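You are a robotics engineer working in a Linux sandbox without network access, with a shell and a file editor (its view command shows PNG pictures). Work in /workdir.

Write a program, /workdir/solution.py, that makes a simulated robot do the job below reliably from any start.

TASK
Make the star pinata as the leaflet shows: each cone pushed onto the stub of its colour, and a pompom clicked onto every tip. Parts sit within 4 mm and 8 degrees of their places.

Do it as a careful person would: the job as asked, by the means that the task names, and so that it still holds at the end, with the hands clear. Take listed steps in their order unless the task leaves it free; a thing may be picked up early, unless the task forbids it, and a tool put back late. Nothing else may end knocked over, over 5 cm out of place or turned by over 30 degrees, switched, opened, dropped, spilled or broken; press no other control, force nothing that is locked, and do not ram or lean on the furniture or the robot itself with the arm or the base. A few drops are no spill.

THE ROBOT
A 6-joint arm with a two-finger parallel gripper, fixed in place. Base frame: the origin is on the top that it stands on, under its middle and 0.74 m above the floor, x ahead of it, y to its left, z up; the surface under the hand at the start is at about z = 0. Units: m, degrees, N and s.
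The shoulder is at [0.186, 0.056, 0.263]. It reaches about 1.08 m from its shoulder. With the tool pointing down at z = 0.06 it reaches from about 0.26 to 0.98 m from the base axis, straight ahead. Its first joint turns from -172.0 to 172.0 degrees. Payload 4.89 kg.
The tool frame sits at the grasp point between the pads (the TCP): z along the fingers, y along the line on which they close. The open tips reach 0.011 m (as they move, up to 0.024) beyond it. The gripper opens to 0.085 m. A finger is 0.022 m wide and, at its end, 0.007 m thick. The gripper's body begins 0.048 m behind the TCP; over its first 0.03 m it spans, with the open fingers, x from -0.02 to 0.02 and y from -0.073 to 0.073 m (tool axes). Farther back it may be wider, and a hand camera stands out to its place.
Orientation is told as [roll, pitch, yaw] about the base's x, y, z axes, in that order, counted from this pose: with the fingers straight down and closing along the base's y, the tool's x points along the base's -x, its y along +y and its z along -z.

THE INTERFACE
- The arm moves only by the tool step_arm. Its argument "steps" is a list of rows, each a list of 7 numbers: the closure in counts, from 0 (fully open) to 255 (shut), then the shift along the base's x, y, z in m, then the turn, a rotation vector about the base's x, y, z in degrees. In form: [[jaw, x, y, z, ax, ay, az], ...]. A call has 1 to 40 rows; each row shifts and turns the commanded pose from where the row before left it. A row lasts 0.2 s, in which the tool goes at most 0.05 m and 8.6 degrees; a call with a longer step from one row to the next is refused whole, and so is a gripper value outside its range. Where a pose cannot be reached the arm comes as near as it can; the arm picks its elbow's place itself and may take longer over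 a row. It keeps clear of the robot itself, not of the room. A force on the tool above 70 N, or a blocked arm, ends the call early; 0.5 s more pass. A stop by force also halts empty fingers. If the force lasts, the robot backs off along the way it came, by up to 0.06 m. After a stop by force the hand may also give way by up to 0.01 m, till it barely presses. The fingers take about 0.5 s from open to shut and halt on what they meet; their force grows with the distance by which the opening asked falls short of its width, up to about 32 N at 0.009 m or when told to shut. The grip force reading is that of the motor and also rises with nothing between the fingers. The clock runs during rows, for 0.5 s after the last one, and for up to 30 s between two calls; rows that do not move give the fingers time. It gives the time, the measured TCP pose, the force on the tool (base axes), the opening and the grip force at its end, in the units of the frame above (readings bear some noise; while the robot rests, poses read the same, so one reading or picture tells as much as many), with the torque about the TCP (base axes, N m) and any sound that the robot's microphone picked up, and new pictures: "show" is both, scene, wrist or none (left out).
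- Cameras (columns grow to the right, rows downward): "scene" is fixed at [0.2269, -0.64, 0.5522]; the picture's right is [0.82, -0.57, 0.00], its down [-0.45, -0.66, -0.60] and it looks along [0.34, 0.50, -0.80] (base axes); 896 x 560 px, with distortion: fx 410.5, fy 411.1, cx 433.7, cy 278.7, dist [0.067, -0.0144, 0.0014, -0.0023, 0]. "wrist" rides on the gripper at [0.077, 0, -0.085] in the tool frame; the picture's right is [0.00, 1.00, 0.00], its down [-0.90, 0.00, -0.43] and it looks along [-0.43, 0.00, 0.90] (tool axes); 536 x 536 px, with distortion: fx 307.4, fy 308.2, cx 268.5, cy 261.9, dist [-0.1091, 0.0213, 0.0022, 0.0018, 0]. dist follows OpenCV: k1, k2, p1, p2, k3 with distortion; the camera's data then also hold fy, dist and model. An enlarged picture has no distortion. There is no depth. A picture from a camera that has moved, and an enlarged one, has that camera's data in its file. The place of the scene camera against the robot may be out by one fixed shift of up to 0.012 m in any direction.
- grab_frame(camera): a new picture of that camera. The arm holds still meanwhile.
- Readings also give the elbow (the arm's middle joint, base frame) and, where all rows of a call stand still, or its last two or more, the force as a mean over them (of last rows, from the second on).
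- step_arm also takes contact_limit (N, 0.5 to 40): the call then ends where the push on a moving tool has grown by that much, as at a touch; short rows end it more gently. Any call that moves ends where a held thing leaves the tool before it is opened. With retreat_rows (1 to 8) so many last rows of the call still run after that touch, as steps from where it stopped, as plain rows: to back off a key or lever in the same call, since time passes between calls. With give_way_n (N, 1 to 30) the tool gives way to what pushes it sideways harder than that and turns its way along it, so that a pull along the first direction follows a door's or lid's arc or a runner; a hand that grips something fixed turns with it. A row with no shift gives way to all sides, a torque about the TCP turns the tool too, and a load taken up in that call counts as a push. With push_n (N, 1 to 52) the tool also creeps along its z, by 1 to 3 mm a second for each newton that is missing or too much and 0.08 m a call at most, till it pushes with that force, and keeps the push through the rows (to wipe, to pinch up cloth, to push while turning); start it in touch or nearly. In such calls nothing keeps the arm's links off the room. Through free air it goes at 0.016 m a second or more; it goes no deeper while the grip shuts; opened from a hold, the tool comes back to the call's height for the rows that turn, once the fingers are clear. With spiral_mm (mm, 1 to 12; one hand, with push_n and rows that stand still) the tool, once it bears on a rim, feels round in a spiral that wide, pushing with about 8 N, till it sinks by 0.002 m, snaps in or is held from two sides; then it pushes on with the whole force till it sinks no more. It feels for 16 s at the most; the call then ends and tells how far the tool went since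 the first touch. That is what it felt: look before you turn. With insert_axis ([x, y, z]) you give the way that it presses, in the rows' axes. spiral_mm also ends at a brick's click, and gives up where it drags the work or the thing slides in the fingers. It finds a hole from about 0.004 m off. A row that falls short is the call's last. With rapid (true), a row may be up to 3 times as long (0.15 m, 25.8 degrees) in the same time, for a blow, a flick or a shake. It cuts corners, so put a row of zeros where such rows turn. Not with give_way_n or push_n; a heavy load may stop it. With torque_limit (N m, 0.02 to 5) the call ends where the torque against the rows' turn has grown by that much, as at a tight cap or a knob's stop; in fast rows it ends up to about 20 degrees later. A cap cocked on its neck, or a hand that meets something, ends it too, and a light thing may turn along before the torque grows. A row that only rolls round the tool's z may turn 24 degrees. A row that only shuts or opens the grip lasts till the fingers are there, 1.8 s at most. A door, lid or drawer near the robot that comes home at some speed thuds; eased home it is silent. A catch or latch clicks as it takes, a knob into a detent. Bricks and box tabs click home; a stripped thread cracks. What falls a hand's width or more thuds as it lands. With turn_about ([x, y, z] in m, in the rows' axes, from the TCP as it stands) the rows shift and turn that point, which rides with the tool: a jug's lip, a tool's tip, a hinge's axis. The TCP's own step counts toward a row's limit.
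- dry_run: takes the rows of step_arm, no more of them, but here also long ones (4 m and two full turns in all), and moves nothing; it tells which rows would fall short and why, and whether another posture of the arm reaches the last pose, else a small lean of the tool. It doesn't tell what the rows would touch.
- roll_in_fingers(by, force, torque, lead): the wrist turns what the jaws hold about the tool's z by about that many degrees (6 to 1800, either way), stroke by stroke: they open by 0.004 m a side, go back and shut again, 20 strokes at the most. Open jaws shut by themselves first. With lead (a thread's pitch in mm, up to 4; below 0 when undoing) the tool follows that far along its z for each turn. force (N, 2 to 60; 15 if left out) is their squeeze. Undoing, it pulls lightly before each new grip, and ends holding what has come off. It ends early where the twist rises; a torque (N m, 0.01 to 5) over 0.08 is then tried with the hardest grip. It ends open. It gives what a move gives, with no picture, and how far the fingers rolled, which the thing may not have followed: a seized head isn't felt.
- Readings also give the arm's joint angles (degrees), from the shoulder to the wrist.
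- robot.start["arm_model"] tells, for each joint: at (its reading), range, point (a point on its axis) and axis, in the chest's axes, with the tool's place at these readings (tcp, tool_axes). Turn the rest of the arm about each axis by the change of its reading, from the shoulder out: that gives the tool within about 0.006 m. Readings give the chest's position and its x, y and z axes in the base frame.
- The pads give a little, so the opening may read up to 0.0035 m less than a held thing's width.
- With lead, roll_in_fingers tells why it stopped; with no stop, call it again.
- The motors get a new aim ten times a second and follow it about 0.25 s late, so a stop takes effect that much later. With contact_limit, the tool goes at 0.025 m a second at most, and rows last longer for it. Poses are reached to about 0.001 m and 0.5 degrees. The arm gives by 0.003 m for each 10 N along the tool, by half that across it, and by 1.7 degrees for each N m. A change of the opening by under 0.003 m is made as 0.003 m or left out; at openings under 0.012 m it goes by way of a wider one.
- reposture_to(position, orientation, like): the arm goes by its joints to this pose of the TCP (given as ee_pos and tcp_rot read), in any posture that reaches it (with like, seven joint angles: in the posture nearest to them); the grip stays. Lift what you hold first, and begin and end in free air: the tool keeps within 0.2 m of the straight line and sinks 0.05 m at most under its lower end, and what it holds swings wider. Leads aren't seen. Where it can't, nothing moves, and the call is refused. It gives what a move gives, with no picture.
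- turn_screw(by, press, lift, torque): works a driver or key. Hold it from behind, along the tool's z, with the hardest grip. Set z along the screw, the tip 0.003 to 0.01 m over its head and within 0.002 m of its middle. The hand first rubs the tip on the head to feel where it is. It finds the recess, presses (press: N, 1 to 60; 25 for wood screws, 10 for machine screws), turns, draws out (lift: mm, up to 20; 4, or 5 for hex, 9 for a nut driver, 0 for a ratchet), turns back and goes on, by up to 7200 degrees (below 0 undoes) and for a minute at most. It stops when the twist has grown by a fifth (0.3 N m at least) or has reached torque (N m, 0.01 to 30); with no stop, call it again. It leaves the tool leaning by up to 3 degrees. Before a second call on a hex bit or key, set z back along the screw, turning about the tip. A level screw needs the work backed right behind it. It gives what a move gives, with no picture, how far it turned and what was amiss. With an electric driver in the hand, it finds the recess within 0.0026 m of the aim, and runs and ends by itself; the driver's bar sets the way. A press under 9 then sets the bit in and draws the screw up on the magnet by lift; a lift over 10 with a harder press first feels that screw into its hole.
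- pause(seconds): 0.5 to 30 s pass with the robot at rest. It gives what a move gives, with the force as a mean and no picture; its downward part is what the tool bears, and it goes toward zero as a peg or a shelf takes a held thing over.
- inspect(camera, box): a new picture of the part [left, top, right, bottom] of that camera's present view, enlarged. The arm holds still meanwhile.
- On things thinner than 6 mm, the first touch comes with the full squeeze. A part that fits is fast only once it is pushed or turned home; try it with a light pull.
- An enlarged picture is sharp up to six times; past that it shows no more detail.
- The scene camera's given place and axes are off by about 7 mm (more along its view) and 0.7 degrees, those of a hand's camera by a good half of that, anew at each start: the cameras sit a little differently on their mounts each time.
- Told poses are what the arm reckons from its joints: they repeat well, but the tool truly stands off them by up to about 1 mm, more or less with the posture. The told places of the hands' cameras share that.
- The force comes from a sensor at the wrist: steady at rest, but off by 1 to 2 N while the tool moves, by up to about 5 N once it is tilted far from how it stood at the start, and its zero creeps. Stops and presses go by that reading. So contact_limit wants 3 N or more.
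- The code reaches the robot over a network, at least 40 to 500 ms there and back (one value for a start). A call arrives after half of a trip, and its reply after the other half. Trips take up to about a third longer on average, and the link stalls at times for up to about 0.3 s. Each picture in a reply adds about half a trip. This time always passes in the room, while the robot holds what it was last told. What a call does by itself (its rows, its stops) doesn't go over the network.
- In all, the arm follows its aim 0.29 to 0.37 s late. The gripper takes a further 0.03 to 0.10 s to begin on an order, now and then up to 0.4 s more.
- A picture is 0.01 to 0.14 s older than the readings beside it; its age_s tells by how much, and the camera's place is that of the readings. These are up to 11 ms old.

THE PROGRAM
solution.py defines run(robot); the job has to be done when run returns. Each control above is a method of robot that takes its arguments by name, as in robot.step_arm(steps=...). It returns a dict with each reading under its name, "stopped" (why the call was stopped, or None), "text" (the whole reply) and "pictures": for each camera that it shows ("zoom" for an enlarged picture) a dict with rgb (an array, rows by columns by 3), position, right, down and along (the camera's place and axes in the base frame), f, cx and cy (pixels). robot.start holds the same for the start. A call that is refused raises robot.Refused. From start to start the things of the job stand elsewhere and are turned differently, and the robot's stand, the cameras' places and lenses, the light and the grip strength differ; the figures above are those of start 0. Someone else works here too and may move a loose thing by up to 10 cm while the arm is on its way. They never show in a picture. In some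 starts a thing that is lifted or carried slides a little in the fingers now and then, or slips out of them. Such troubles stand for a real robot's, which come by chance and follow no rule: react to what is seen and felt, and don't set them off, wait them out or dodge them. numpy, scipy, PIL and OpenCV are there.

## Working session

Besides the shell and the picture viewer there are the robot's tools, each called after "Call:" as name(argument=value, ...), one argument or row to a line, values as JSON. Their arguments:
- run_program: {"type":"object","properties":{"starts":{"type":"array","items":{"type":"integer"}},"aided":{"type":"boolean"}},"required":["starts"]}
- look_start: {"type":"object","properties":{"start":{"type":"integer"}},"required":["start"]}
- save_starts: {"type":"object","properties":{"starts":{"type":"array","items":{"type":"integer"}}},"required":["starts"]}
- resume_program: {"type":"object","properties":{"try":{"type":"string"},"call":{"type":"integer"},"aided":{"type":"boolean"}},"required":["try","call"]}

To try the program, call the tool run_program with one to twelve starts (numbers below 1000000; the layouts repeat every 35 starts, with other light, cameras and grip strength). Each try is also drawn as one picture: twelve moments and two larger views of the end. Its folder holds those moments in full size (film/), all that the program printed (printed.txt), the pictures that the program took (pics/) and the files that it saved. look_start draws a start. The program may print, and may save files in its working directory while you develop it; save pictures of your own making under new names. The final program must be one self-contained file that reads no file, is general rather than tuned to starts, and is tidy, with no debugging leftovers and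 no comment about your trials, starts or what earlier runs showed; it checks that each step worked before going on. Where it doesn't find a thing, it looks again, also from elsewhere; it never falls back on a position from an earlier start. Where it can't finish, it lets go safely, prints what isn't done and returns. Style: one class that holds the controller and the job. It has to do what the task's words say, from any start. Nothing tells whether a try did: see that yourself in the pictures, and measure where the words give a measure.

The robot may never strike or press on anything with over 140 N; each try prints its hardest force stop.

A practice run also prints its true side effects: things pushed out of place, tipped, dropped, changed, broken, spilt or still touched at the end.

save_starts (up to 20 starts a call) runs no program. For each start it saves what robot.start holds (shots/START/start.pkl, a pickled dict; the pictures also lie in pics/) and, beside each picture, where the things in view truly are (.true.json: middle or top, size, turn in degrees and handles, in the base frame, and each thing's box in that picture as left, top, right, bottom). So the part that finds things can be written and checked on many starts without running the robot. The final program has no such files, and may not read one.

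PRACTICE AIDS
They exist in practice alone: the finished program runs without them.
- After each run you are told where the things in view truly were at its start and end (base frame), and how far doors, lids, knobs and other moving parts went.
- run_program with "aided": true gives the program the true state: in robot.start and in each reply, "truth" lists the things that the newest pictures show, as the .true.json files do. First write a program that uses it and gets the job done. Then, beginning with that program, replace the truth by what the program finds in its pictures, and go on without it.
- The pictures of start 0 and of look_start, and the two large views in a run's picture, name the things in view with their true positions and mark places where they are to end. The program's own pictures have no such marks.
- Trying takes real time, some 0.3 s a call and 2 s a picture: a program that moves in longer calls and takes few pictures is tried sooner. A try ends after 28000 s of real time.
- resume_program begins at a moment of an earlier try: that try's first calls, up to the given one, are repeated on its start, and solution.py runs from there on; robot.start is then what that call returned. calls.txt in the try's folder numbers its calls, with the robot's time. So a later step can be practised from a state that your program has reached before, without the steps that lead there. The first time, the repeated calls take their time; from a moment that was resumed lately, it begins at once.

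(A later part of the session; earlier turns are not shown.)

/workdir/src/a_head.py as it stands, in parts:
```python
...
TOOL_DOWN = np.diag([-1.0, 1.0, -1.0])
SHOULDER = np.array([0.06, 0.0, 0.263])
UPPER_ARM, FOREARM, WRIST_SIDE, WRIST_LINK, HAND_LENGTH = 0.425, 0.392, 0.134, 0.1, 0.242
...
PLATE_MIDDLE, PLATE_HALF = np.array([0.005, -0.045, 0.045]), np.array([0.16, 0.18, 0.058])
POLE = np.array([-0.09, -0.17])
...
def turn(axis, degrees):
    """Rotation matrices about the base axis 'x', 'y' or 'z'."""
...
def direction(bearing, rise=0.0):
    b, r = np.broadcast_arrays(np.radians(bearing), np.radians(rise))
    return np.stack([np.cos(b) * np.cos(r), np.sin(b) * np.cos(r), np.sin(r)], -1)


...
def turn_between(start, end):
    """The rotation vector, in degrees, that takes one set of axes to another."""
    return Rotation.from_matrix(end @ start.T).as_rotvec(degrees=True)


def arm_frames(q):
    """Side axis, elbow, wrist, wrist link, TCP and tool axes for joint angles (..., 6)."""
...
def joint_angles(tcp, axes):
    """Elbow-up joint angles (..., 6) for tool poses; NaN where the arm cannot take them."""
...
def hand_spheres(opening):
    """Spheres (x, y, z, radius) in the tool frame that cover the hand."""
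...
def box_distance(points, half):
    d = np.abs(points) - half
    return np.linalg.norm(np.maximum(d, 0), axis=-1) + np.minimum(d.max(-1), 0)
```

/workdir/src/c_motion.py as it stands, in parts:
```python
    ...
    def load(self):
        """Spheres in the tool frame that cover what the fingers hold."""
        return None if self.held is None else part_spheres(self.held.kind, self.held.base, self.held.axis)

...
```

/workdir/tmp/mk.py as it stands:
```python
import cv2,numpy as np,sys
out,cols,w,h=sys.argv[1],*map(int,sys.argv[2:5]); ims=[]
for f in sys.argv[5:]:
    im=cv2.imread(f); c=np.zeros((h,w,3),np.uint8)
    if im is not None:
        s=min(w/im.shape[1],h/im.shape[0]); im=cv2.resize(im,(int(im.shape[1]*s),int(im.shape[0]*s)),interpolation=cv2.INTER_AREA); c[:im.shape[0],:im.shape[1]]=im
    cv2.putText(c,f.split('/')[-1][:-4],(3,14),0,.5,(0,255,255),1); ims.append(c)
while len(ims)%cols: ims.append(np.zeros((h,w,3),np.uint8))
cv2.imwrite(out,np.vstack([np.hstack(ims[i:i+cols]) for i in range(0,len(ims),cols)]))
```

Call:
run_program(
  starts=[22,17,30,8,15],
  aided=true,
)

```text
start 22: the program ran to its end; ended at 40 s after 43 calls; force stops 0; side effects: none; picture: runs/016_start22/film.png
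truly, at the start (base frame, m): pinata ball middle [0.258, 0.618, 0.092], turned -171.0 degrees; red cone middle [0.397, 0.445, 0.05], turned 111.0 degrees; yellow cone middle [0.389, 0.177, 0.05], turned -51.0 degrees; blue cone middle [0.032, 0.486, 0.05], turned 73.0 degrees; orange cone middle [0.081, 0.253, 0.05], turned -158.0 degrees; green cone middle [0.055, 0.604, 0.05], turned -120.0 degrees; purple cone middle [0.193, 0.491, 0.05], turned -66.0 degrees; pink cone middle [0.258, 0.817, 0.05], turned -159.0 degrees; gold rosette middle [0.227, 0.115, 0.005], turned 31.0 degrees; white pompom middle [0.369, 0.039, 0.013], turned -54.0 degrees; white pompom middle [0.252, 0.335, 0.013], turned -42.0 degrees; white pompom middle [0.133, 0.459, 0.013], turned -61.0 degrees; white pompom middle [0.37, 0.91, 0.013], turned 99.0 degrees; white pompom middle [0.309, 0.74, 0.013], turned 133.0 degrees; white pompom middle [0.1, 0.774, 0.013], turned -137.0 degrees; white pompom middle [0.177, 0.849, 0.013], turned 53.0 degrees
truly, at the end (base frame, m): pinata ball middle [0.258, 0.618, 0.092], turned -171.0 degrees; red cone middle [0.397, 0.445, 0.05], turned 111.0 degrees; yellow cone middle [0.389, 0.177, 0.05], turned -51.0 degrees; blue cone middle [0.032, 0.486, 0.05], turned 73.0 degrees; orange cone middle [0.081, 0.253, 0.05], turned -158.0 degrees; green cone middle [0.055, 0.604, 0.05], turned -120.0 degrees; purple cone middle [0.193, 0.491, 0.05], turned -66.0 degrees; pink cone middle [0.258, 0.817, 0.05], turned -159.0 degrees; white pompom middle [0.252, 0.335, 0.013], turned -42.0 degrees; white pompom middle [0.133, 0.459, 0.013], turned -61.0 degrees; white pompom middle [0.37, 0.91, 0.013], turned 99.0 degrees; white pompom middle [0.309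, 0.74, 0.013], turned 133.0 degrees; white pompom middle [0.1, 0.774, 0.013], turned -137.0 degrees; white pompom middle [0.177, 0.849, 0.013], turned 53.0 degrees

start 17: the program ran to its end; ended at 58 s after 43 calls; force stops 0; side effects: none; picture: runs/016_start17/film.png
truly, at the start (base frame, m): pinata ball middle [0.414, 0.103, 0.092], turned 56.0 degrees; red cone middle [0.653, 0.052, 0.05], turned 24.0 degrees; yellow cone middle [0.417, -0.263, 0.05], turned 155.0 degrees; blue cone middle [0.83, 0.49, 0.05], turned 150.0 degrees; orange cone middle [0.529, -0.099, 0.05], turned -46.0 degrees; green cone middle [1.008, 0.39, 0.05], turned -159.0 degrees; purple cone middle [0.304, -0.339, 0.05], turned 141.0 degrees; pink cone middle [0.669, 0.236, 0.05], turned -156.0 degrees; gold rosette middle [0.345, -0.139, 0.005], turned -33.0 degrees; white pompom middle [0.654, -0.19, 0.013], turned -150.0 degrees; white pompom middle [0.65, -0.067, 0.013], turned -53.0 degrees; white pompom middle [0.199, 0.073, 0.013], turned -79.0 degrees; white pompom middle [0.898, 0.171, 0.013], turned -131.0 degrees; white pompom middle [0.745, 0.201, 0.013], turned 132.0 degrees; white pompom middle [0.772, 0.081, 0.013], turned 3.0 degrees; white pompom middle [0.643, 0.16, 0.013], turned 48.0 degrees
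truly, at the end (base frame, m): pinata ball middle [0.414, 0.103, 0.092], turned 56.0 degrees; red cone middle [0.653, 0.052, 0.05], turned 24.0 degrees; yellow cone middle [0.417, -0.263, 0.05], turned 155.0 degrees; blue cone middle [0.83, 0.49, 0.05], turned 150.0 degrees; orange cone middle [0.529, -0.099, 0.05], turned -46.0 degrees; green cone middle [1.008, 0.39, 0.05], turned -159.0 degrees; purple cone middle [0.304, -0.339, 0.05], turned 141.0 degrees; pink cone middle [0.669, 0.236, 0.05], turned -156.0 degrees; gold rosette middle [0.345, -0.139, 0.005], turned -33.0 degrees; white pompom middle [0.654, -0.19, 0.013], turned -150.0 degrees; white pompom middle [0.65, -0.067, 0.013], turned -53.0 degrees; white pompom middle [0.199, 0.073, 0.013], turned -79.0 degrees; white pompom middle [0.898, 0.171, 0.013], turned -131.0 degrees; white pompom middle [0.745, 0.201, 0.013], turned 132.0 degrees; white pompom middle [0.772, 0.081, 0.013], turned 3.0 degrees; white pompom middle [0.643, 0.16, 0.013], turned 48.0 degrees

start 30: the program ran to its end; ended at 54 s after 40 calls; force stops 0; side effects: none; picture: runs/016_start30/film.png
truly, at the start (base frame, m): pinata ball middle [0.443, -0.367, 0.092], turned 165.0 degrees; red cone middle [0.543, -0.223, 0.05], turned -79.0 degrees; yellow cone middle [0.203, -0.178, 0.05], turned -80.0 degrees; blue cone middle [0.901, -0.524, 0.05], turned -106.0 degrees; orange cone middle [0.308, -0.432, 0.05], turned 6.0 degrees; green cone middle [0.721, -0.327, 0.05], turned 104.0 degrees; purple cone middle [0.234, -0.354, 0.05], turned -63.0 degrees; pink cone middle [0.612, -0.37, 0.05], turned -136.0 degrees; gold rosette middle [0.19, -0.515, 0.005], turned -170.0 degrees; white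 pompom middle [0.468, -0.49, 0.013], turned -34.0 degrees; white pompom middle [0.166, -0.348, 0.013], turned -153.0 degrees; white pompom middle [0.383, -0.539, 0.013], turned 175.0 degrees; white pompom middle [0.852, -0.381, 0.013], turned -178.0 degrees; white pompom middle [0.627, -0.478, 0.013], turned -57.0 degrees; white pompom middle [0.705, -0.396, 0.013], turned 48.0 degrees; white pompom middle [0.965, -0.504, 0.013], turned -50.0 degrees
truly, at the end (base frame, m): pinata ball middle [0.443, -0.367, 0.092], turned 165.0 degrees; red cone middle [0.543, -0.223, 0.05], turned -79.0 degrees; yellow cone middle [0.203, -0.178, 0.05], turned -80.0 degrees; blue cone middle [0.901, -0.524, 0.05], turned -106.0 degrees; orange cone middle [0.308, -0.432, 0.05], turned 6.0 degrees; green cone middle [0.721, -0.327, 0.05], turned 104.0 degrees; purple cone middle [0.234, -0.354, 0.05], turned -63.0 degrees; pink cone middle [0.612, -0.37, 0.05], turned -136.0 degrees; gold rosette middle [0.19, -0.515, 0.005], turned -170.0 degrees; white pompom middle [0.468, -0.49, 0.013], turned -34.0 degrees; white pompom middle [0.166, -0.348, 0.013], turned -153.0 degrees; white pompom middle [0.383, -0.539, 0.013], turned 175.0 degrees; white pompom middle [0.852, -0.381, 0.013], turned -178.0 degrees; white pompom middle [0.627, -0.478, 0.013], turned -57.0 degrees; white pompom middle [0.705, -0.396, 0.013], turned 48.0 degrees; white pompom middle [0.965, -0.504, 0.013], turned -50.0 degrees
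no view [-0.00077686 -0.34468271  0.        ]

start 8: the program ran to its end; ended at 63 s after 43 calls; force stops 0; side effects: none; picture: runs/016_start8/film.png
truly, at the start (base frame, m): pinata ball middle [0.548, -0.27, 0.092], turned -4.0 degrees; red cone middle [1.046, -0.188, 0.05], turned 152.0 degrees; yellow cone middle [0.287, -0.247, 0.05], turned -69.0 degrees; blue cone middle [0.769, -0.051, 0.05], turned -81.0 degrees; orange cone middle [0.382, -0.201, 0.05], turned -106.0 degrees; green cone middle [0.94, -0.386, 0.05], turned -58.0 degrees; purple cone middle [0.513, -0.133, 0.05], turned -127.0 degrees; pink cone middle [0.784, -0.316, 0.05], turned -5.0 degrees; gold rosette middle [0.42, -0.405, 0.005], turned 19.0 degrees; white pompom middle [0.252, -0.428, 0.013], turned -91.0 degrees; white pompom middle [0.274, -0.338, 0.013], turned -97.0 degrees; white pompom middle [0.291, -0.177, 0.013], turned -100.0 degrees; white pompom middle [0.678, -0.168, 0.013], turned 168.0 degrees; white pompom middle [0.829, -0.224, 0.013], turned -82.0 degrees; white pompom middle [0.685, -0.359, 0.013], turned -112.0 degrees; white pompom middle [0.954, 0.001, 0.013], turned 95.0 degrees
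truly, at the end (base frame, m): pinata ball middle [0.548, -0.27, 0.092], turned -4.0 degrees; red cone middle [1.046, -0.188, 0.05], turned 152.0 degrees; yellow cone middle [0.287, -0.247, 0.05], turned -69.0 degrees; blue cone middle [0.769, -0.051, 0.05], turned -81.0 degrees; orange cone middle [0.382, -0.201, 0.05], turned -106.0 degrees; green cone middle [0.94, -0.386, 0.05], turned -58.0 degrees; purple cone middle [0.513, -0.133, 0.05], turned -127.0 degrees; pink cone middle [0.784, -0.316, 0.05], turned -5.0 degrees; gold rosette middle [0.42, -0.405, 0.005], turned 19.0 degrees; white pompom middle [0.252, -0.428, 0.013], turned -91.0 degrees; white pompom middle [0.274, -0.338, 0.013], turned -97.0 degrees; white pompom middle [0.291, -0.177, 0.013], turned -100.0 degrees; white pompom middle [0.678, -0.168, 0.013], turned 168.0 degrees; white pompom middle [0.829, -0.224, 0.013], turned -82.0 degrees; white pompom middle [0.685, -0.359, 0.013], turned -112.0 degrees; white pompom middle [0.954, 0.001, 0.013], turned 95.0 degrees

start 15: the program ran to its end; ended at 54 s after 40 calls; force stops 0; side effects: none; picture: runs/016_start15/film.png
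truly, at the start (base frame, m): pinata ball middle [0.373, -0.41, 0.092], turned 114.0 degrees; red cone middle [0.182, -0.247, 0.05], turned 165.0 degrees; yellow cone middle [0.227, -0.732, 0.05], turned 15.0 degrees; blue cone middle [0.492, 0.041, 0.05], turned -58.0 degrees; orange cone middle [0.538, -0.802, 0.05], turned 39.0 degrees; green cone middle [0.222, -0.507, 0.05], turned 131.0 degrees; purple cone middle [0.348, -0.708, 0.05], turned -135.0 degrees; pink cone middle [0.548, -0.44, 0.05], turned -176.0 degrees; gold rosette middle [0.488, -0.887, 0.005], turned 125.0 degrees; white pompom middle [0.467, -0.805, 0.013], turned -168.0 degrees; white pompom middle [0.346, -0.545, 0.013], turned -25.0 degrees; white pompom middle [0.494, -0.59, 0.013], turned -90.0 degrees; white pompom middle [0.416, -0.153, 0.013], turned 46.0 degrees; white pompom middle [0.168, -0.11, 0.013], turned -165.0 degrees; white pompom middle [0.407, -0.084, 0.013], turned 135.0 degrees; white pompom middle [0.476, -0.166, 0.013], turned 173.0 degrees
truly, at the end (base frame, m): pinata ball middle [0.373, -0.41, 0.092], turned 114.0 degrees; red cone middle [0.182, -0.247, 0.05], turned 165.0 degrees; yellow cone middle [0.227, -0.732, 0.05], turned 15.0 degrees; blue cone middle [0.492, 0.041, 0.05], turned -58.0 degrees; orange cone middle [0.538, -0.802, 0.05], turned 39.0 degrees; green cone middle [0.222, -0.507, 0.05], turned 131.0 degrees; purple cone middle [0.348, -0.708, 0.05], turned -135.0 degrees; pink cone middle [0.548, -0.44, 0.05], turned -176.0 degrees; gold rosette middle [0.488, -0.887, 0.005], turned 125.0 degrees; white pompom middle [0.467, -0.805, 0.013], turned -168.0 degrees; white pompom middle [0.346, -0.545, 0.013], turned -25.0 degrees;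 white pompom middle [0.494, -0.59, 0.013], turned -90.0 degrees; white pompom middle [0.416, -0.153, 0.013], turned 46.0 degrees; white pompom middle [0.168, -0.11, 0.013], turned -165.0 degrees; white pompom middle [0.407, -0.084, 0.013], turned 135.0 degrees; white pompom middle [0.476, -0.166, 0.013], turned 173.0 degrees
no view [-0.00077686 -0.34468271  0.        ]
```

```bash
cd /workdir; ls -d runs/016*; python tmp/mk.py tmp/a.png 6 320 320 runs/016_start{22,17,30,8,15}/survey?.png
```

```text
runs/016_start15
runs/016_start17
runs/016_start22
runs/016_start30
runs/016_start8
```

View /workdir/tmp/a.png

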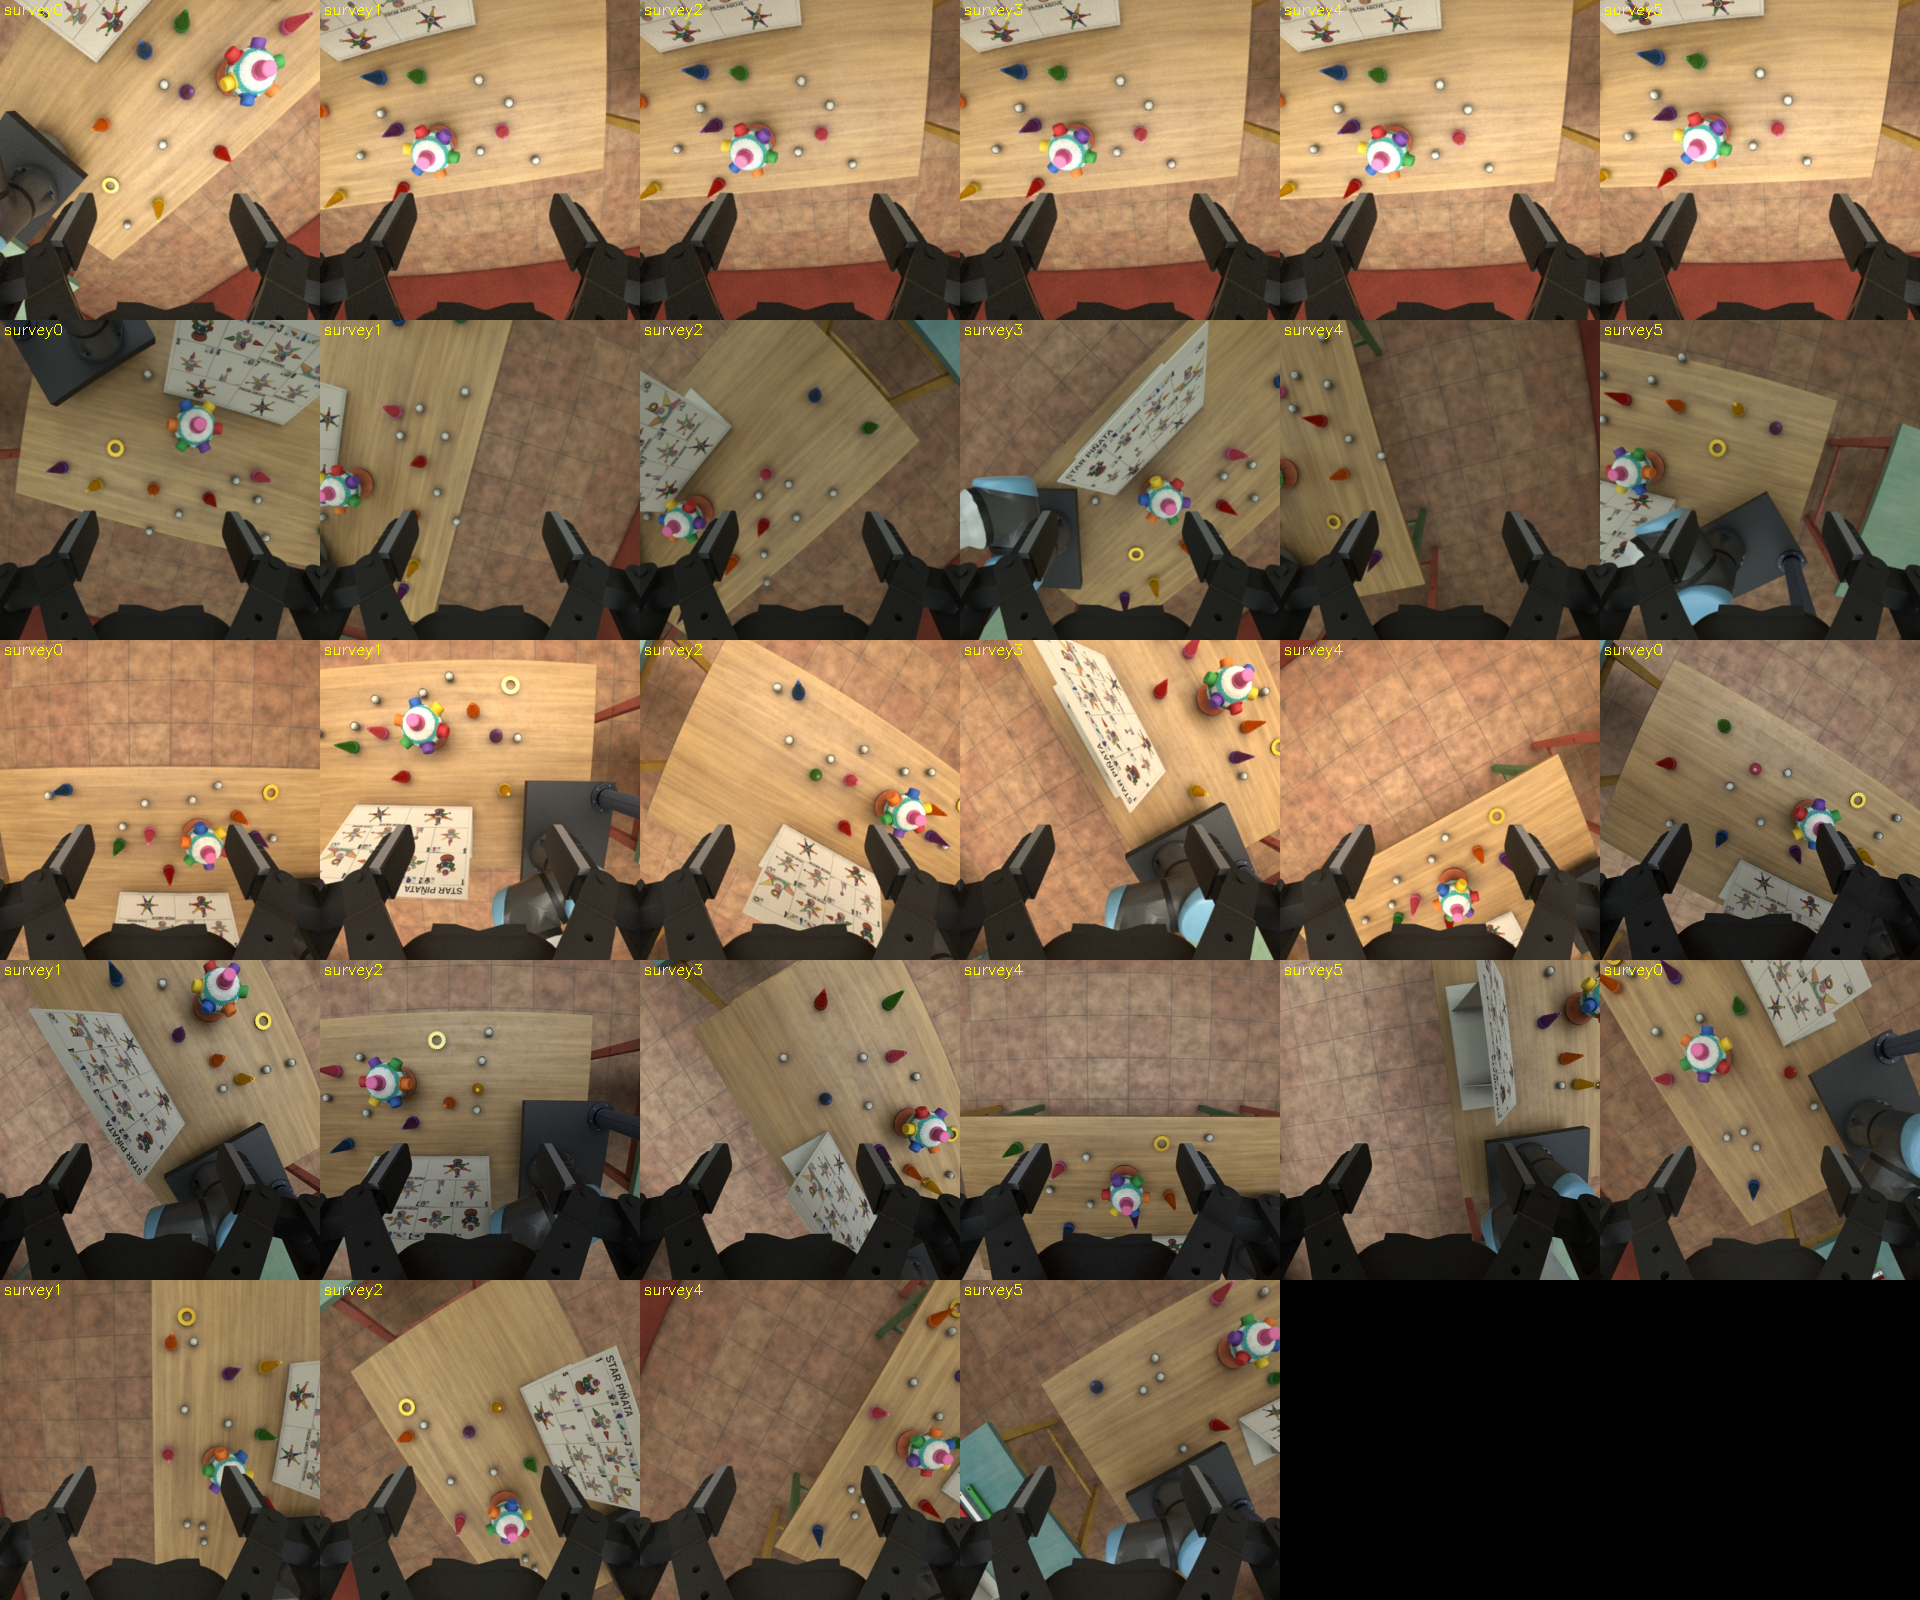

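```bash
cd /workdir; python -c "
import pickle
for k in range(6):
    p,r,_=pickle.load(open(f'runs/016_start22/survey{k}.pkl','rb')); print(r['ee_pos'],r['tcp_rot'],r['joint angles'],r['stopped'],p['position'],p['along'])
print(r['text'])
"; cat runs/016_start22/calls.txt | head -30 | tr '\n' ';'
```

```text
[0.1958, 0.3817, 0.4628] [0.4, 7.8, -45.4] [46.1, -17.0, 0.0, 102.3, 85.9, 82.3, 91.6] None [0.1502 0.4267 0.5568] [ 0.2171 -0.2102 -0.9533]
[0.1905, 0.7718, 0.4796] [-0.8, 4.9, -10.5] [69.1, 55.1, 0.0, 1.2, 54.6, 85.3, 79.5] None [0.1229 0.785  0.5702] [ 0.3416 -0.0748 -0.9369]
[0.183, 0.7721, 0.4786] [-0.9, 4.4, -6.9] [69.8, 54.9, 0.0, 1.7, 54.7, 85.9, 76.6] None [0.114  0.7812 0.5686] [ 0.3535 -0.0554 -0.9338]
[0.1838, 0.7737, 0.4775] [-0.7, 4.4, -6.9] [69.8, 55.3, 0.0, 1.1, 54.7, 85.9, 76.6] None [0.1146 0.7824 0.5672] [ 0.3541 -0.0529 -0.9337]
[0.1738, 0.7766, 0.4751] [-0.7, 4.4, -5.4] [70.6, 55.5, 0.0, 1.1, 54.9, 85.9, 75.9] None [0.1041 0.7839 0.5655] [ 0.3553 -0.0419 -0.9339]
[0.1934, 0.7756, 0.4719] [-0.4, 3.2, -3.3] [69.5, 53.8, 0.0, 5.2, 57.7, 87.0, 72.7] None [0.1221 0.7798 0.5603] [ 0.376  -0.0262 -0.9263]
time: 20.7
ee_pos: [0.1934, 0.7756, 0.4719]
tcp_rot: [-0.4, 3.2, -3.3]
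wrist_force: [0.0, 0.4, -0.1]
mean force: [-0.4, 0.18, 0.02]
wrist_torque: [-0.08, 0.0, 0.0]
gripper_width: 0.0852
grip_force: 0.0
joint angles: [69.5, 53.8, 0.0, 5.2, 57.7, 87.0, 72.7]
elbow: [0.1739, 0.3241, 0.5139]
joints allow a turn about the tool's z of: [100.0, -240.0]
chest position: [0.0001, 0.0001, 0.263]
chest axes: [[1.0, 0.0, 0.0], [0.0, 1.0, 0.0], [0.0, 0.0, 1.0]]
1 0.2 s grab_frame;2 0.6 s grab_frame;3 3.3 s step_arm;4 4.5 s step_arm;5 4.8 s grab_frame;6 8.5 s step_arm;7 9.8 s step_arm;8 10.1 s grab_frame;9 11.4 s step_arm;10 12.5 s step_arm;11 12.8 s grab_frame;12 14.1 s step_arm;13 15.2 s step_arm;14 15.6 s grab_frame;15 16.9 s step_arm;16 18.0 s step_arm;17 18.3 s grab_frame;18 19.6 s step_arm;19 20.7 s step_arm;20 21.0 s grab_frame;21 22.3 s step_arm;22 23.6 s step_arm;23 23.9 s grab_frame;24 25.2 s step_arm;25 26.4 s step_arm;26 26.7 s grab_frame;27 27.1 s inspect;28 28.6 s step_arm;29 29.7 s step_arm;30 30.0 s grab_frame;
```

```bash
cd /workdir; cat > solution.py <<'E'
def run(robot):
    print(robot.start['text']); print([k for k in robot.start])
    print(robot.step_arm(steps=[[0,0.0,0.02,0.02,0,0,0]]*4)['text'])
    print(robot.dry_run(steps=[[0,0.0,0.05,0.05,0,0,0],[0,0,-0.3,-.1,0,0,0]]))
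E
```

```text
(no output)
```

Call:
resume_program(
  try="016_start22",
  call=9,
)

```text
start 22: the program ran to its end; ended at 13 s after 2 calls; force stops 0; side effects: none; picture: runs/017_start22/film.png
truly, at the start (base frame, m): pinata ball middle [0.258, 0.618, 0.092], turned -171.0 degrees; red cone middle [0.397, 0.445, 0.05], turned 111.0 degrees; yellow cone middle [0.389, 0.177, 0.05], turned -51.0 degrees; blue cone middle [0.032, 0.486, 0.05], turned 73.0 degrees; orange cone middle [0.081, 0.253, 0.05], turned -158.0 degrees; green cone middle [0.055, 0.604, 0.05], turned -120.0 degrees; purple cone middle [0.193, 0.491, 0.05], turned -66.0 degrees; pink cone middle [0.258, 0.817, 0.05], turned -159.0 degrees; gold rosette middle [0.227, 0.115, 0.005], turned 31.0 degrees; white pompom middle [0.369, 0.039, 0.013], turned -54.0 degrees; white pompom middle [0.252, 0.335, 0.013], turned -42.0 degrees; white pompom middle [0.133, 0.459, 0.013], turned -61.0 degrees; white pompom middle [0.37, 0.91, 0.013], turned 99.0 degrees; white pompom middle [0.309, 0.74, 0.013], turned 133.0 degrees; white pompom middle [0.1, 0.774, 0.013], turned -137.0 degrees; white pompom middle [0.177, 0.849, 0.013], turned 53.0 degrees
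truly, at the end (base frame, m): pinata ball middle [0.258, 0.618, 0.092], turned -171.0 degrees; red cone middle [0.397, 0.445, 0.05], turned 111.0 degrees; yellow cone middle [0.389, 0.177, 0.05], turned -51.0 degrees; blue cone middle [0.032, 0.486, 0.05], turned 73.0 degrees; orange cone middle [0.081, 0.253, 0.05], turned -158.0 degrees; green cone middle [0.055, 0.604, 0.05], turned -120.0 degrees; purple cone middle [0.193, 0.491, 0.05], turned -66.0 degrees; pink cone middle [0.258, 0.817, 0.05], turned -159.0 degrees; gold rosette middle [0.227, 0.115, 0.005], turned 31.0 degrees; white pompom middle [0.252, 0.335, 0.013], turned -42.0 degrees; white pompom middle [0.133, 0.459, 0.013], turned -61.0 degrees; white pompom middle [0.37, 0.91, 0.013], turned 99.0 degrees; white pompom middle [0.309, 0.74, 0.013], turned 133.0 degrees; white pompom middle [0.1, 0.774, 0.013], turned -137.0 degrees; white pompom middle [0.177, 0.849, 0.013], turned 53.0 degrees
time: 11.4
ee_pos: [0.183, 0.7721, 0.4786]
tcp_rot: [-0.9, 4.4, -6.9]
wrist_force: [0.2, 0.2, -0.1]
wrist_torque: [-0.03, 0.02, 0.01]
gripper_width: 0.0852
grip_force: 0.1
joint angles: [69.8, 54.9, 0.0, 1.7, 54.7, 85.9, 76.6]
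elbow: [0.1741, 0.3289, 0.507]
out of reach, approached as far as the arm can: row 1 (row 1: joint 3 at its end (1 is at the shoulder); short by 0.008 m and 4.0 degrees)
joints allow a turn about the tool's z of: [90.0, -250.0]
chest position: [0.0001, 0.0001, 0.263]
chest axes: [[1.0, 0.0, 0.0], [0.0, 1.0, 0.0], [0.0, 0.0, 1.0]]
['stopped', 'text', 'time', 'ee_pos', 'tcp_rot', 'wrist_force', 'wrist_torque', 'gripper_width', 'grip_force', 'joint angles', 'elbow', 'out of reach, approached as far as the arm can', "joints allow a turn about the tool's z of", 'chest position', 'chest axes', 'pictures', 'arm_model']
time: 12.5
ee_pos: [0.1823, 0.7728, 0.4792]
tcp_rot: [-0.7, 4.4, -6.9]
wrist_force: [0.8, 0.0, 0.0]
wrist_torque: [0.0, 0.1, 0.0]
gripper_width: 0.0852
grip_force: 0.1
joint angles: [69.8, 55.1, 0.0, 1.2, 54.6, 85.8, 76.7]
elbow: [0.1741, 0.3299, 0.5061]
out of reach, approached as far as the arm can: row 1 (row 1: joint 3 at its end (1 is at the shoulder); short by 0.027 m and 0.0 degrees)
joints allow a turn about the tool's z of: [90.0, -250.0]
chest position: [0.0001, 0.0001, 0.263]
chest axes: [[1.0, 0.0, 0.0], [0.0, 1.0, 0.0], [0.0, 0.0, 1.0]]
{'stopped': None, 'text': 'would fall short: row 1, 2 (row 1: joint 3 at its end (1 is at the shoulder); short by 0.07 m and 0.0 degrees; another posture of the arm reaches the last pose)', 'would fall short': 'row 1, 2 (row 1: joint 3 at its end (1 is at the shoulder); short by 0.07 m and 0.0 degrees; another posture of the arm reaches the last pose)', 'pictures': {}}
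```

```bash
cd /workdir; cat > tmp/t.py <<'E'
import pickle,numpy as np
exec(open('src/a_head.py').read())
np.set_printoptions(suppress=True,precision=4,linewidth=170)
for k in range(0,35):
    d=pickle.load(open(f'shots/{k}/start.pkl','rb')); q=np.delete(d['joint angles'],2)
    e=arm_frames(q)[4]-d['ee_pos']
    if abs(e).max()>0.0015 or k<2: print(k,e,d['chest position'],q)
print(d['arm_model'])
print(arm_frames(np.array([69.8,54.9,1.7,54.7,85.9,76.6]))[4])
E
python tmp/t.py
```

```text
0 [ 0.      0.0004 -0.0003] [0.0, -0.0, 0.2629] [-65.8  -2.4 111.2 108.8  90.  -65.9]
1 [ 0.0003 -0.0001 -0.    ] [-0.0001, -0.0, 0.263] [-84.5  -7.8 103.1  95.3  89.9 -84.5]
{'at': [-86.83, 4.65, 0.0, 102.53, 107.16, 90.0, -86.83], 'range': [[-170.0, 170.0], [-95.0, 112.0], [0.0, 0.0], [2.0, 164.0], [-66.0, 273.0], [-170.0, 170.0], [-175.0, 175.0]], 'point': [[0.06, 0.0, 0.0], [0.1978, 0.0076, 0.0], [0.1978, 0.0076, 0.0], [0.0689, -0.034, 0.4236], [0.0896, -0.4079, 0.3079], [0.2164, -0.4009, 0.3079], [0.222, -0.5007, 0.2078]], 'axis': [[0.0, 0.0, 1.0], [0.9985, 0.0553, 0.0], [0.0, 0.0, 0.0], [0.9985, 0.0553, 0.0], [-0.9985, -0.0553, 0.0], [-0.0553, 0.9985, 0.0004], [-0.0001, 0.0004, -1.0]], 'slides': [False, False, False, False, False, False, False], 'tcp': [0.2219, -0.5007, 0.0658], 'tool_axes': [[-1.0, 0.0, 0.0001], [0.0, 1.0, 0.0004], [-0.0001, 0.0004, -1.0]]}
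[0.1828 0.772  0.4786]
```

```bash
cd /workdir; cat > solution.py <<'E'
exec(open('/workdir/src/a_head.py').read()) if False else None
E
cat src/a_head.py > solution.py; cat >> solution.py <<'E'
def run(robot):
    r=robot.start; print([l for l in r['text'].split('\n') if 'reach' in l])
    p=np.array(r['ee_pos']); R=Rotation.from_euler("xyz", r["tcp_rot"], degrees=True).as_matrix() @ TOOL_DOWN
    q0=np.delete(np.array(r['joint angles']),2)
    def test(qs):
        rows=[]; a=(p,R)
        for qa,qb in zip([q0]+qs,qs):
            for t in np.linspace(0,1,9)[1:]:
                f=arm_frames(qa+t*(qb-qa)); rows.append([0,*(f[4]-a[0]),*turn_between(a[1],f[5])]); a=f[4:]
        return robot.dry_run(steps=rows)['text']
    for q1 in(-120,-90,-60,-30,0,15,30,46,60,75,90,105,120,135):
        out=[]
        for q2 in(0,-10,-15,-20,-25,-30,-40):
            t=test([np.array([46,10,90,100,90,90.]),np.array([q1,10,90,100,90,90.]),np.array([q1,q2,100,100+q2,90,90.])])
            if 'short' in t and 'would fall' in t: out=[q2,t[:150]]; break
        print(q1,out)
E
```

```text
(no output)
```

Call:
resume_program(
  try="016_start22",
  call=3,
)

```text
start 22: the program ran to its end; ended at 22 s after 60 calls; force stops 0; side effects: none; picture: runs/018_start22/film.png
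truly, at the start (base frame, m): pinata ball middle [0.258, 0.618, 0.092], turned -171.0 degrees; red cone middle [0.397, 0.445, 0.05], turned 111.0 degrees; yellow cone middle [0.389, 0.177, 0.05], turned -51.0 degrees; blue cone middle [0.032, 0.486, 0.05], turned 73.0 degrees; orange cone middle [0.081, 0.253, 0.05], turned -158.0 degrees; green cone middle [0.055, 0.604, 0.05], turned -120.0 degrees; purple cone middle [0.193, 0.491, 0.05], turned -66.0 degrees; pink cone middle [0.258, 0.817, 0.05], turned -159.0 degrees; gold rosette middle [0.227, 0.115, 0.005], turned 31.0 degrees; white pompom middle [0.369, 0.039, 0.013], turned -54.0 degrees; white pompom middle [0.252, 0.335, 0.013], turned -42.0 degrees; white pompom middle [0.133, 0.459, 0.013], turned -61.0 degrees; white pompom middle [0.37, 0.91, 0.013], turned 99.0 degrees; white pompom middle [0.309, 0.74, 0.013], turned 133.0 degrees; white pompom middle [0.1, 0.774, 0.013], turned -137.0 degrees; white pompom middle [0.177, 0.849, 0.013], turned 53.0 degrees
truly, at the end (base frame, m): pinata ball middle [0.258, 0.618, 0.092], turned -171.0 degrees; red cone middle [0.397, 0.445, 0.05], turned 111.0 degrees; yellow cone middle [0.389, 0.177, 0.05], turned -51.0 degrees; blue cone middle [0.032, 0.486, 0.05], turned 73.0 degrees; orange cone middle [0.081, 0.253, 0.05], turned -158.0 degrees; green cone middle [0.055, 0.604, 0.05], turned -120.0 degrees; purple cone middle [0.193, 0.491, 0.05], turned -66.0 degrees; pink cone middle [0.258, 0.817, 0.05], turned -159.0 degrees; gold rosette middle [0.227, 0.115, 0.005], turned 31.0 degrees; white pompom middle [0.369, 0.039, 0.013], turned -54.0 degrees; white pompom middle [0.252, 0.335, 0.013], turned -42.0 degrees; white pompom middle [0.133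, 0.459, 0.013], turned -61.0 degrees; white pompom middle [0.37, 0.91, 0.013], turned 99.0 degrees; white pompom middle [0.309, 0.74, 0.013], turned 133.0 degrees; white pompom middle [0.1, 0.774, 0.013], turned -137.0 degrees; white pompom middle [0.177, 0.849, 0.013], turned 53.0 degrees
["out of reach, approached as far as the arm can: row 8 (row 8: the arm would meet the robot's body; short by 0.019 m and 3.0 degrees)"]
-120 [0, "would fall short: row 16, 17, 18, 19, 20, 21, 22, 23, 24 (row 16: the arm would meet the robot's body; short by 0.058 m and 6.0 degrees; no clear post"]
-90 []
-60 []
-30 []
0 []
15 []
30 [-40, "would fall short: row 23, 24 (row 23: the arm would meet the robot's body; short by 0.032 m and 0.0 degrees; another posture of the arm reaches the la"]
46 [-20, "would fall short: row 24 (row 24: the arm would meet the robot's body; short by 0.025 m and 0.0 degrees; no clear posture reaches the last pose from h"]
60 [-20, "would fall short: row 23, 24 (row 23: the arm would meet the robot's body; short by 0.004 m and 0.0 degrees; no clear posture reaches the last pose fr"]
75 [-15, "would fall short: row 24 (row 24: the arm would meet the robot's body; short by 0.008 m and 0.0 degrees; no clear posture reaches the last pose from h"]
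90 [-10, "would fall short: row 24 (row 24: the arm would meet the robot's body; short by 0.004 m and 0.0 degrees; another posture of the arm reaches the last p"]
105 [-10, "would fall short: row 22, 23, 24 (row 22: the arm would meet the robot's body; short by 0.01 m and 0.0 degrees; another posture of the arm reaches the"]
120 [0, "would fall short: row 23, 24 (row 23: the arm would meet the robot's body; short by 0.007 m and 0.0 degrees; another posture of the arm reaches the la"]
135 [0, "would fall short: row 16, 17, 18, 19, 20, 21, 22, 23, 24 (row 16: the arm would meet the robot's body; short by 0.107 m and 10.0 degrees; another post"]
```

```bash
cd /workdir
cat src/a_head.py > solution.py; cat >> solution.py <<'E'
import pickle,re
def run(robot):
    r=robot.start
    p=np.array(r['ee_pos']); R=Rotation.from_euler("xyz", r["tcp_rot"], degrees=True).as_matrix() @ TOOL_DOWN
    q0=np.delete(np.array(r['joint angles']),2); rng=np.random.default_rng(1); out=[]
    while len(out)<700:
        k=len(out)%4
        t=SHOULDER*[1,1,0]+rng.uniform(0.1,0.45)*direction(rng.uniform(-140,140))+[0,0,rng.uniform(0.02,0.2 if k else 0.55)]
        A=turn('z',rng.uniform(0,360))@turn('y',rng.uniform(0,75))@turn('z',rng.uniform(0,360) if k<2 else rng.normal(0,20))@TOOL_DOWN
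        q=joint_angles(t,A)
        if np.isnan(q).any(): continue
        m=np.array([np.clip(q[0],-95,95),10,80,90,90,q[5]])
        qs=np.vstack([np.linspace(q0,m,9)[1:],np.linspace(m,q,33)[1:]]); f=arm_frames(qs); rows=[]; a=(p,R)
        for b in zip(f[4],f[5]): rows.append([0,*(b[0]-a[0]),*turn_between(a[1],b[1])]); a=b
        try: x=robot.dry_run(steps=rows)['text']
        except robot.Refused as e: continue
        out.append((qs,x))
    pickle.dump(out,open('dry.pkl','wb')); print(sum('would fall' in x for _,x in out))
E
```

```text
(no output)
```

Call:
resume_program(
  try="016_start22",
  call=1,
)

```text
start 22: the program ran to its end; ended at 215 s after 700 calls; force stops 0; side effects: none; picture: runs/019_start22/film.png
truly, at the start (base frame, m): pinata ball middle [0.258, 0.618, 0.092], turned -171.0 degrees; red cone middle [0.397, 0.445, 0.05], turned 111.0 degrees; yellow cone middle [0.389, 0.177, 0.05], turned -51.0 degrees; blue cone middle [0.032, 0.486, 0.05], turned 73.0 degrees; orange cone middle [0.081, 0.253, 0.05], turned -158.0 degrees; green cone middle [0.055, 0.604, 0.05], turned -120.0 degrees; purple cone middle [0.193, 0.491, 0.05], turned -66.0 degrees; pink cone middle [0.258, 0.817, 0.05], turned -159.0 degrees; gold rosette middle [0.227, 0.115, 0.005], turned 31.0 degrees; white pompom middle [0.369, 0.039, 0.013], turned -54.0 degrees; white pompom middle [0.252, 0.335, 0.013], turned -42.0 degrees; white pompom middle [0.133, 0.459, 0.013], turned -61.0 degrees; white pompom middle [0.37, 0.91, 0.013], turned 99.0 degrees; white pompom middle [0.309, 0.74, 0.013], turned 133.0 degrees; white pompom middle [0.1, 0.774, 0.013], turned -137.0 degrees; white pompom middle [0.177, 0.849, 0.013],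 turned 53.0 degrees
truly, at the end (base frame, m): pinata ball middle [0.258, 0.618, 0.092], turned -171.0 degrees; red cone middle [0.397, 0.445, 0.05], turned 111.0 degrees; yellow cone middle [0.389, 0.177, 0.05], turned -51.0 degrees; blue cone middle [0.032, 0.486, 0.05], turned 73.0 degrees; orange cone middle [0.081, 0.253, 0.05], turned -158.0 degrees; green cone middle [0.055, 0.604, 0.05], turned -120.0 degrees; purple cone middle [0.193, 0.491, 0.05], turned -66.0 degrees; pink cone middle [0.258, 0.817, 0.05], turned -159.0 degrees; gold rosette middle [0.227, 0.115, 0.005], turned 31.0 degrees; white pompom middle [0.369, 0.039, 0.013], turned -54.0 degrees; white pompom middle [0.252, 0.335, 0.013], turned -42.0 degrees; white pompom middle [0.133, 0.459, 0.013], turned -61.0 degrees; white pompom middle [0.37, 0.91, 0.013], turned 99.0 degrees; white pompom middle [0.309, 0.74, 0.013], turned 133.0 degrees; white pompom middle [0.1, 0.774, 0.013], turned -137.0 degrees; white pompom middle [0.177, 0.849, 0.013], turned 53.0 degrees
225
```

```bash
cd /workdir; cat > tmp/t.py <<'E'
import pickle,re,numpy as np
exec(open('src/a_head.py').read())
np.set_printoptions(suppress=True,precision=3,linewidth=170)
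D=pickle.load(open('runs/019_start22/dry.pkl','rb'))
ok=[];bad=[];why={}
for qs,x in D:
    m=re.search(r'\(row (\d+): ([^;]*)',x)
    if m:
        i=int(m[1])-1; why[m[2]]=why.get(m[2],0)+1
        ok+=list(qs[8:i]); 
        if 'meet' in m[2]: bad.append(qs[i])
    else: ok+=list(qs[8:])
ok=np.array(ok);bad=np.array(bad); print(why,len(ok),len(bad)); pickle.dump((ok,bad),open('tmp/selfcol.pkl','wb'))
def parts(q,opening=.085):
    hand=hand_spheres(opening)
    side, elbow, wrist, link, tcp, axes = arm_frames(q)
    bend = wrist + WRIST_SIDE * side
    arm = [(SHOULDER + 0.14 * side, 0.08), (elbow + 0.13 * side, 0.075), (elbow + 0.02 * side, 0.07)]
    arm += [(SHOULDER + 0.138 * side + t * (elbow - SHOULDER), 0.062) for t in (0.2, 0.4, 0.6, 0.8)]
    arm += [(elbow + 0.007 * side + t * (wrist - elbow), 0.05) for t in np.linspace(0.2, 0.9, 7)]
    arm += [(wrist + t * side, 0.049) for t in (-0.018, 0.02, 0.06)]
    arm += [(bend + t * link, 0.048) for t in (-0.022, 0.01, 0.05)]
    arm += [(tcp - t * axes[..., 2], 0.047) for t in (0.264, 0.235, 0.2, 0.17)]
    P = np.concatenate([np.stack([p for p, _ in arm], 1), tcp[:, None] + hand[:, :3] @ axes.transpose(0, 2, 1)], 1)
    r = np.concatenate([[r for _, r in arm], hand[:, 3]]); n=len(arm)
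    col=np.maximum(np.linalg.norm(P[..., :2] - SHOULDER[:2], axis=-1) - 0.075, P[..., 2] - 0.345)-r
    pl=box_distance(P-PLATE_MIDDLE,PLATE_HALF)-r; po=np.linalg.norm(P[..., :2] - POLE, axis=-1)-r
    def dd(a,b): return (np.linalg.norm(P[:,a,None]-P[:,None,b],axis=-1)-r[a,None]-r[b]).min((1,2))
    W=slice(14,n);H=slice(n,None);F=slice(n+7,None)
    return np.c_[po[:,:7].min(1),po[:,7:14].min(1),po[:,14:].min(1),pl[:,W].min(1),pl[:,n:n+7].min(1),pl[:,F].min(1),col[:,7:n].min(1),col[:,H].min(1),dd(W,slice(0,7)),dd(H,slice(0,7)),dd(H,slice(7,14)),dd(slice(n-4,n),slice(7,13)),P[:,:,2].min(1)]
N='poleU poleF poleW plW plBody plFing colW colH W-up H-up H-fore W3-fore z'.split()
A=parts(ok);B=parts(bad)
lim=A.min(0); print(N); print(lim); print(np.percentile(A,0.1,axis=0))
j=(B-lim)[:,:-1].argmin(1)
for k in range(12):
    if (j==k).any(): print(N[k],(j==k).sum(),np.sort(B[j==k,k])[::-1][:14])
E
python tmp/t.py
```

```text
{"the arm would meet the robot's body": 225} 19716 225
['poleU', 'poleF', 'poleW', 'plW', 'plBody', 'plFing', 'colW', 'colH', 'W-up', 'H-up', 'H-fore', 'W3-fore', 'z']
[ 0.016  0.022  0.024  0.01  -0.004 -0.018 -0.011  0.006 -0.001 -0.001 -0.005  0.001 -0.028]
[ 0.019  0.026  0.042  0.034  0.027 -0.007  0.007  0.027  0.018  0.015  0.014  0.035 -0.006]
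poleU 62 [0.039 0.038 0.038 0.037 0.036 0.036 0.035 0.035 0.034 0.034 0.034 0.034 0.033 0.033]
poleF 112 [0.052 0.051 0.049 0.049 0.046 0.046 0.045 0.045 0.044 0.044 0.044 0.044 0.044 0.044]
poleW 3 [0.041 0.04  0.029]
plW 6 [ 0.043  0.023  0.002 -0.001 -0.001 -0.003]
plBody 2 [ 0.004 -0.019]
plFing 17 [-0.009 -0.01  -0.012 -0.013 -0.015 -0.016 -0.017 -0.018 -0.019 -0.019 -0.02  -0.023 -0.023 -0.026]
colW 2 [-0.005 -0.02 ]
colH 3 [ 0.018  0.012 -0.006]
W-up 2 [0.01  0.001]
H-up 16 [ 0.006  0.003  0.003  0.001  0.001 -0.    -0.003 -0.006 -0.006 -0.008 -0.01  -0.011 -0.012 -0.015]
```

```bash
cd /workdir; cat > tmp/t.py <<'E'
import pickle,numpy as np,cv2
exec(open('src/a_head.py').read())
ims=[]
for k in(15,17,22,27,29,3):
    p=pickle.load(open(f'shots/{k}/start.pkl','rb'))['pictures']['scene']; A=np.c_[p['right'],p['down'],p['along']]
    K=np.array([[p['f'],0,p['cx']],[0,p['fy'],p['cy']],[0,0,1]])
    def pr(X): return cv2.projectPoints((np.array(X,float)-p['position'])@A,np.zeros(3),np.zeros(3),K,np.array(p['dist']))[0][:,0]
    im=cv2.resize(p['rgb'][:,:,::-1],None,fx=3,fy=3,interpolation=cv2.INTER_CUBIC); im=(255*(im/255.)**.6).astype('u1')
    for z,c in((0,(0,255,0)),(0.1,(0,0,255))):
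        for u in pr([[x,y,z] for x in(-.15,.16) for y in(-.22,.13)]): cv2.circle(im,tuple((u*3+1).astype(int).tolist()),4,c,-1)
    u=(pr([[0.1,-0.05,0.05]])[0]*3).astype(int); im=np.pad(im,((400,400),(400,400),(0,0))); ims.append(im[u[1]+100:u[1]+700,u[0]+80:u[0]+720])
cv2.imwrite('tmp/a.png',np.vstack([np.hstack(ims[:3]),np.hstack(ims[3:])]))
E
python tmp/t.py
```

```text
Traceback (most recent call last):
  File "/workdir/tmp/t.py", line 12, in <module>
    cv2.imwrite('tmp/a.png',np.vstack([np.hstack(ims[:3]),np.hstack(ims[3:])]))
                                       ~~~~~~~~~^^^^^^^^^
ValueError: all the input array dimensions except for the concatenation axis must match exactly, but along dimension 0, the array at index 0 has size 600 and the array at index 2 has size 363
```

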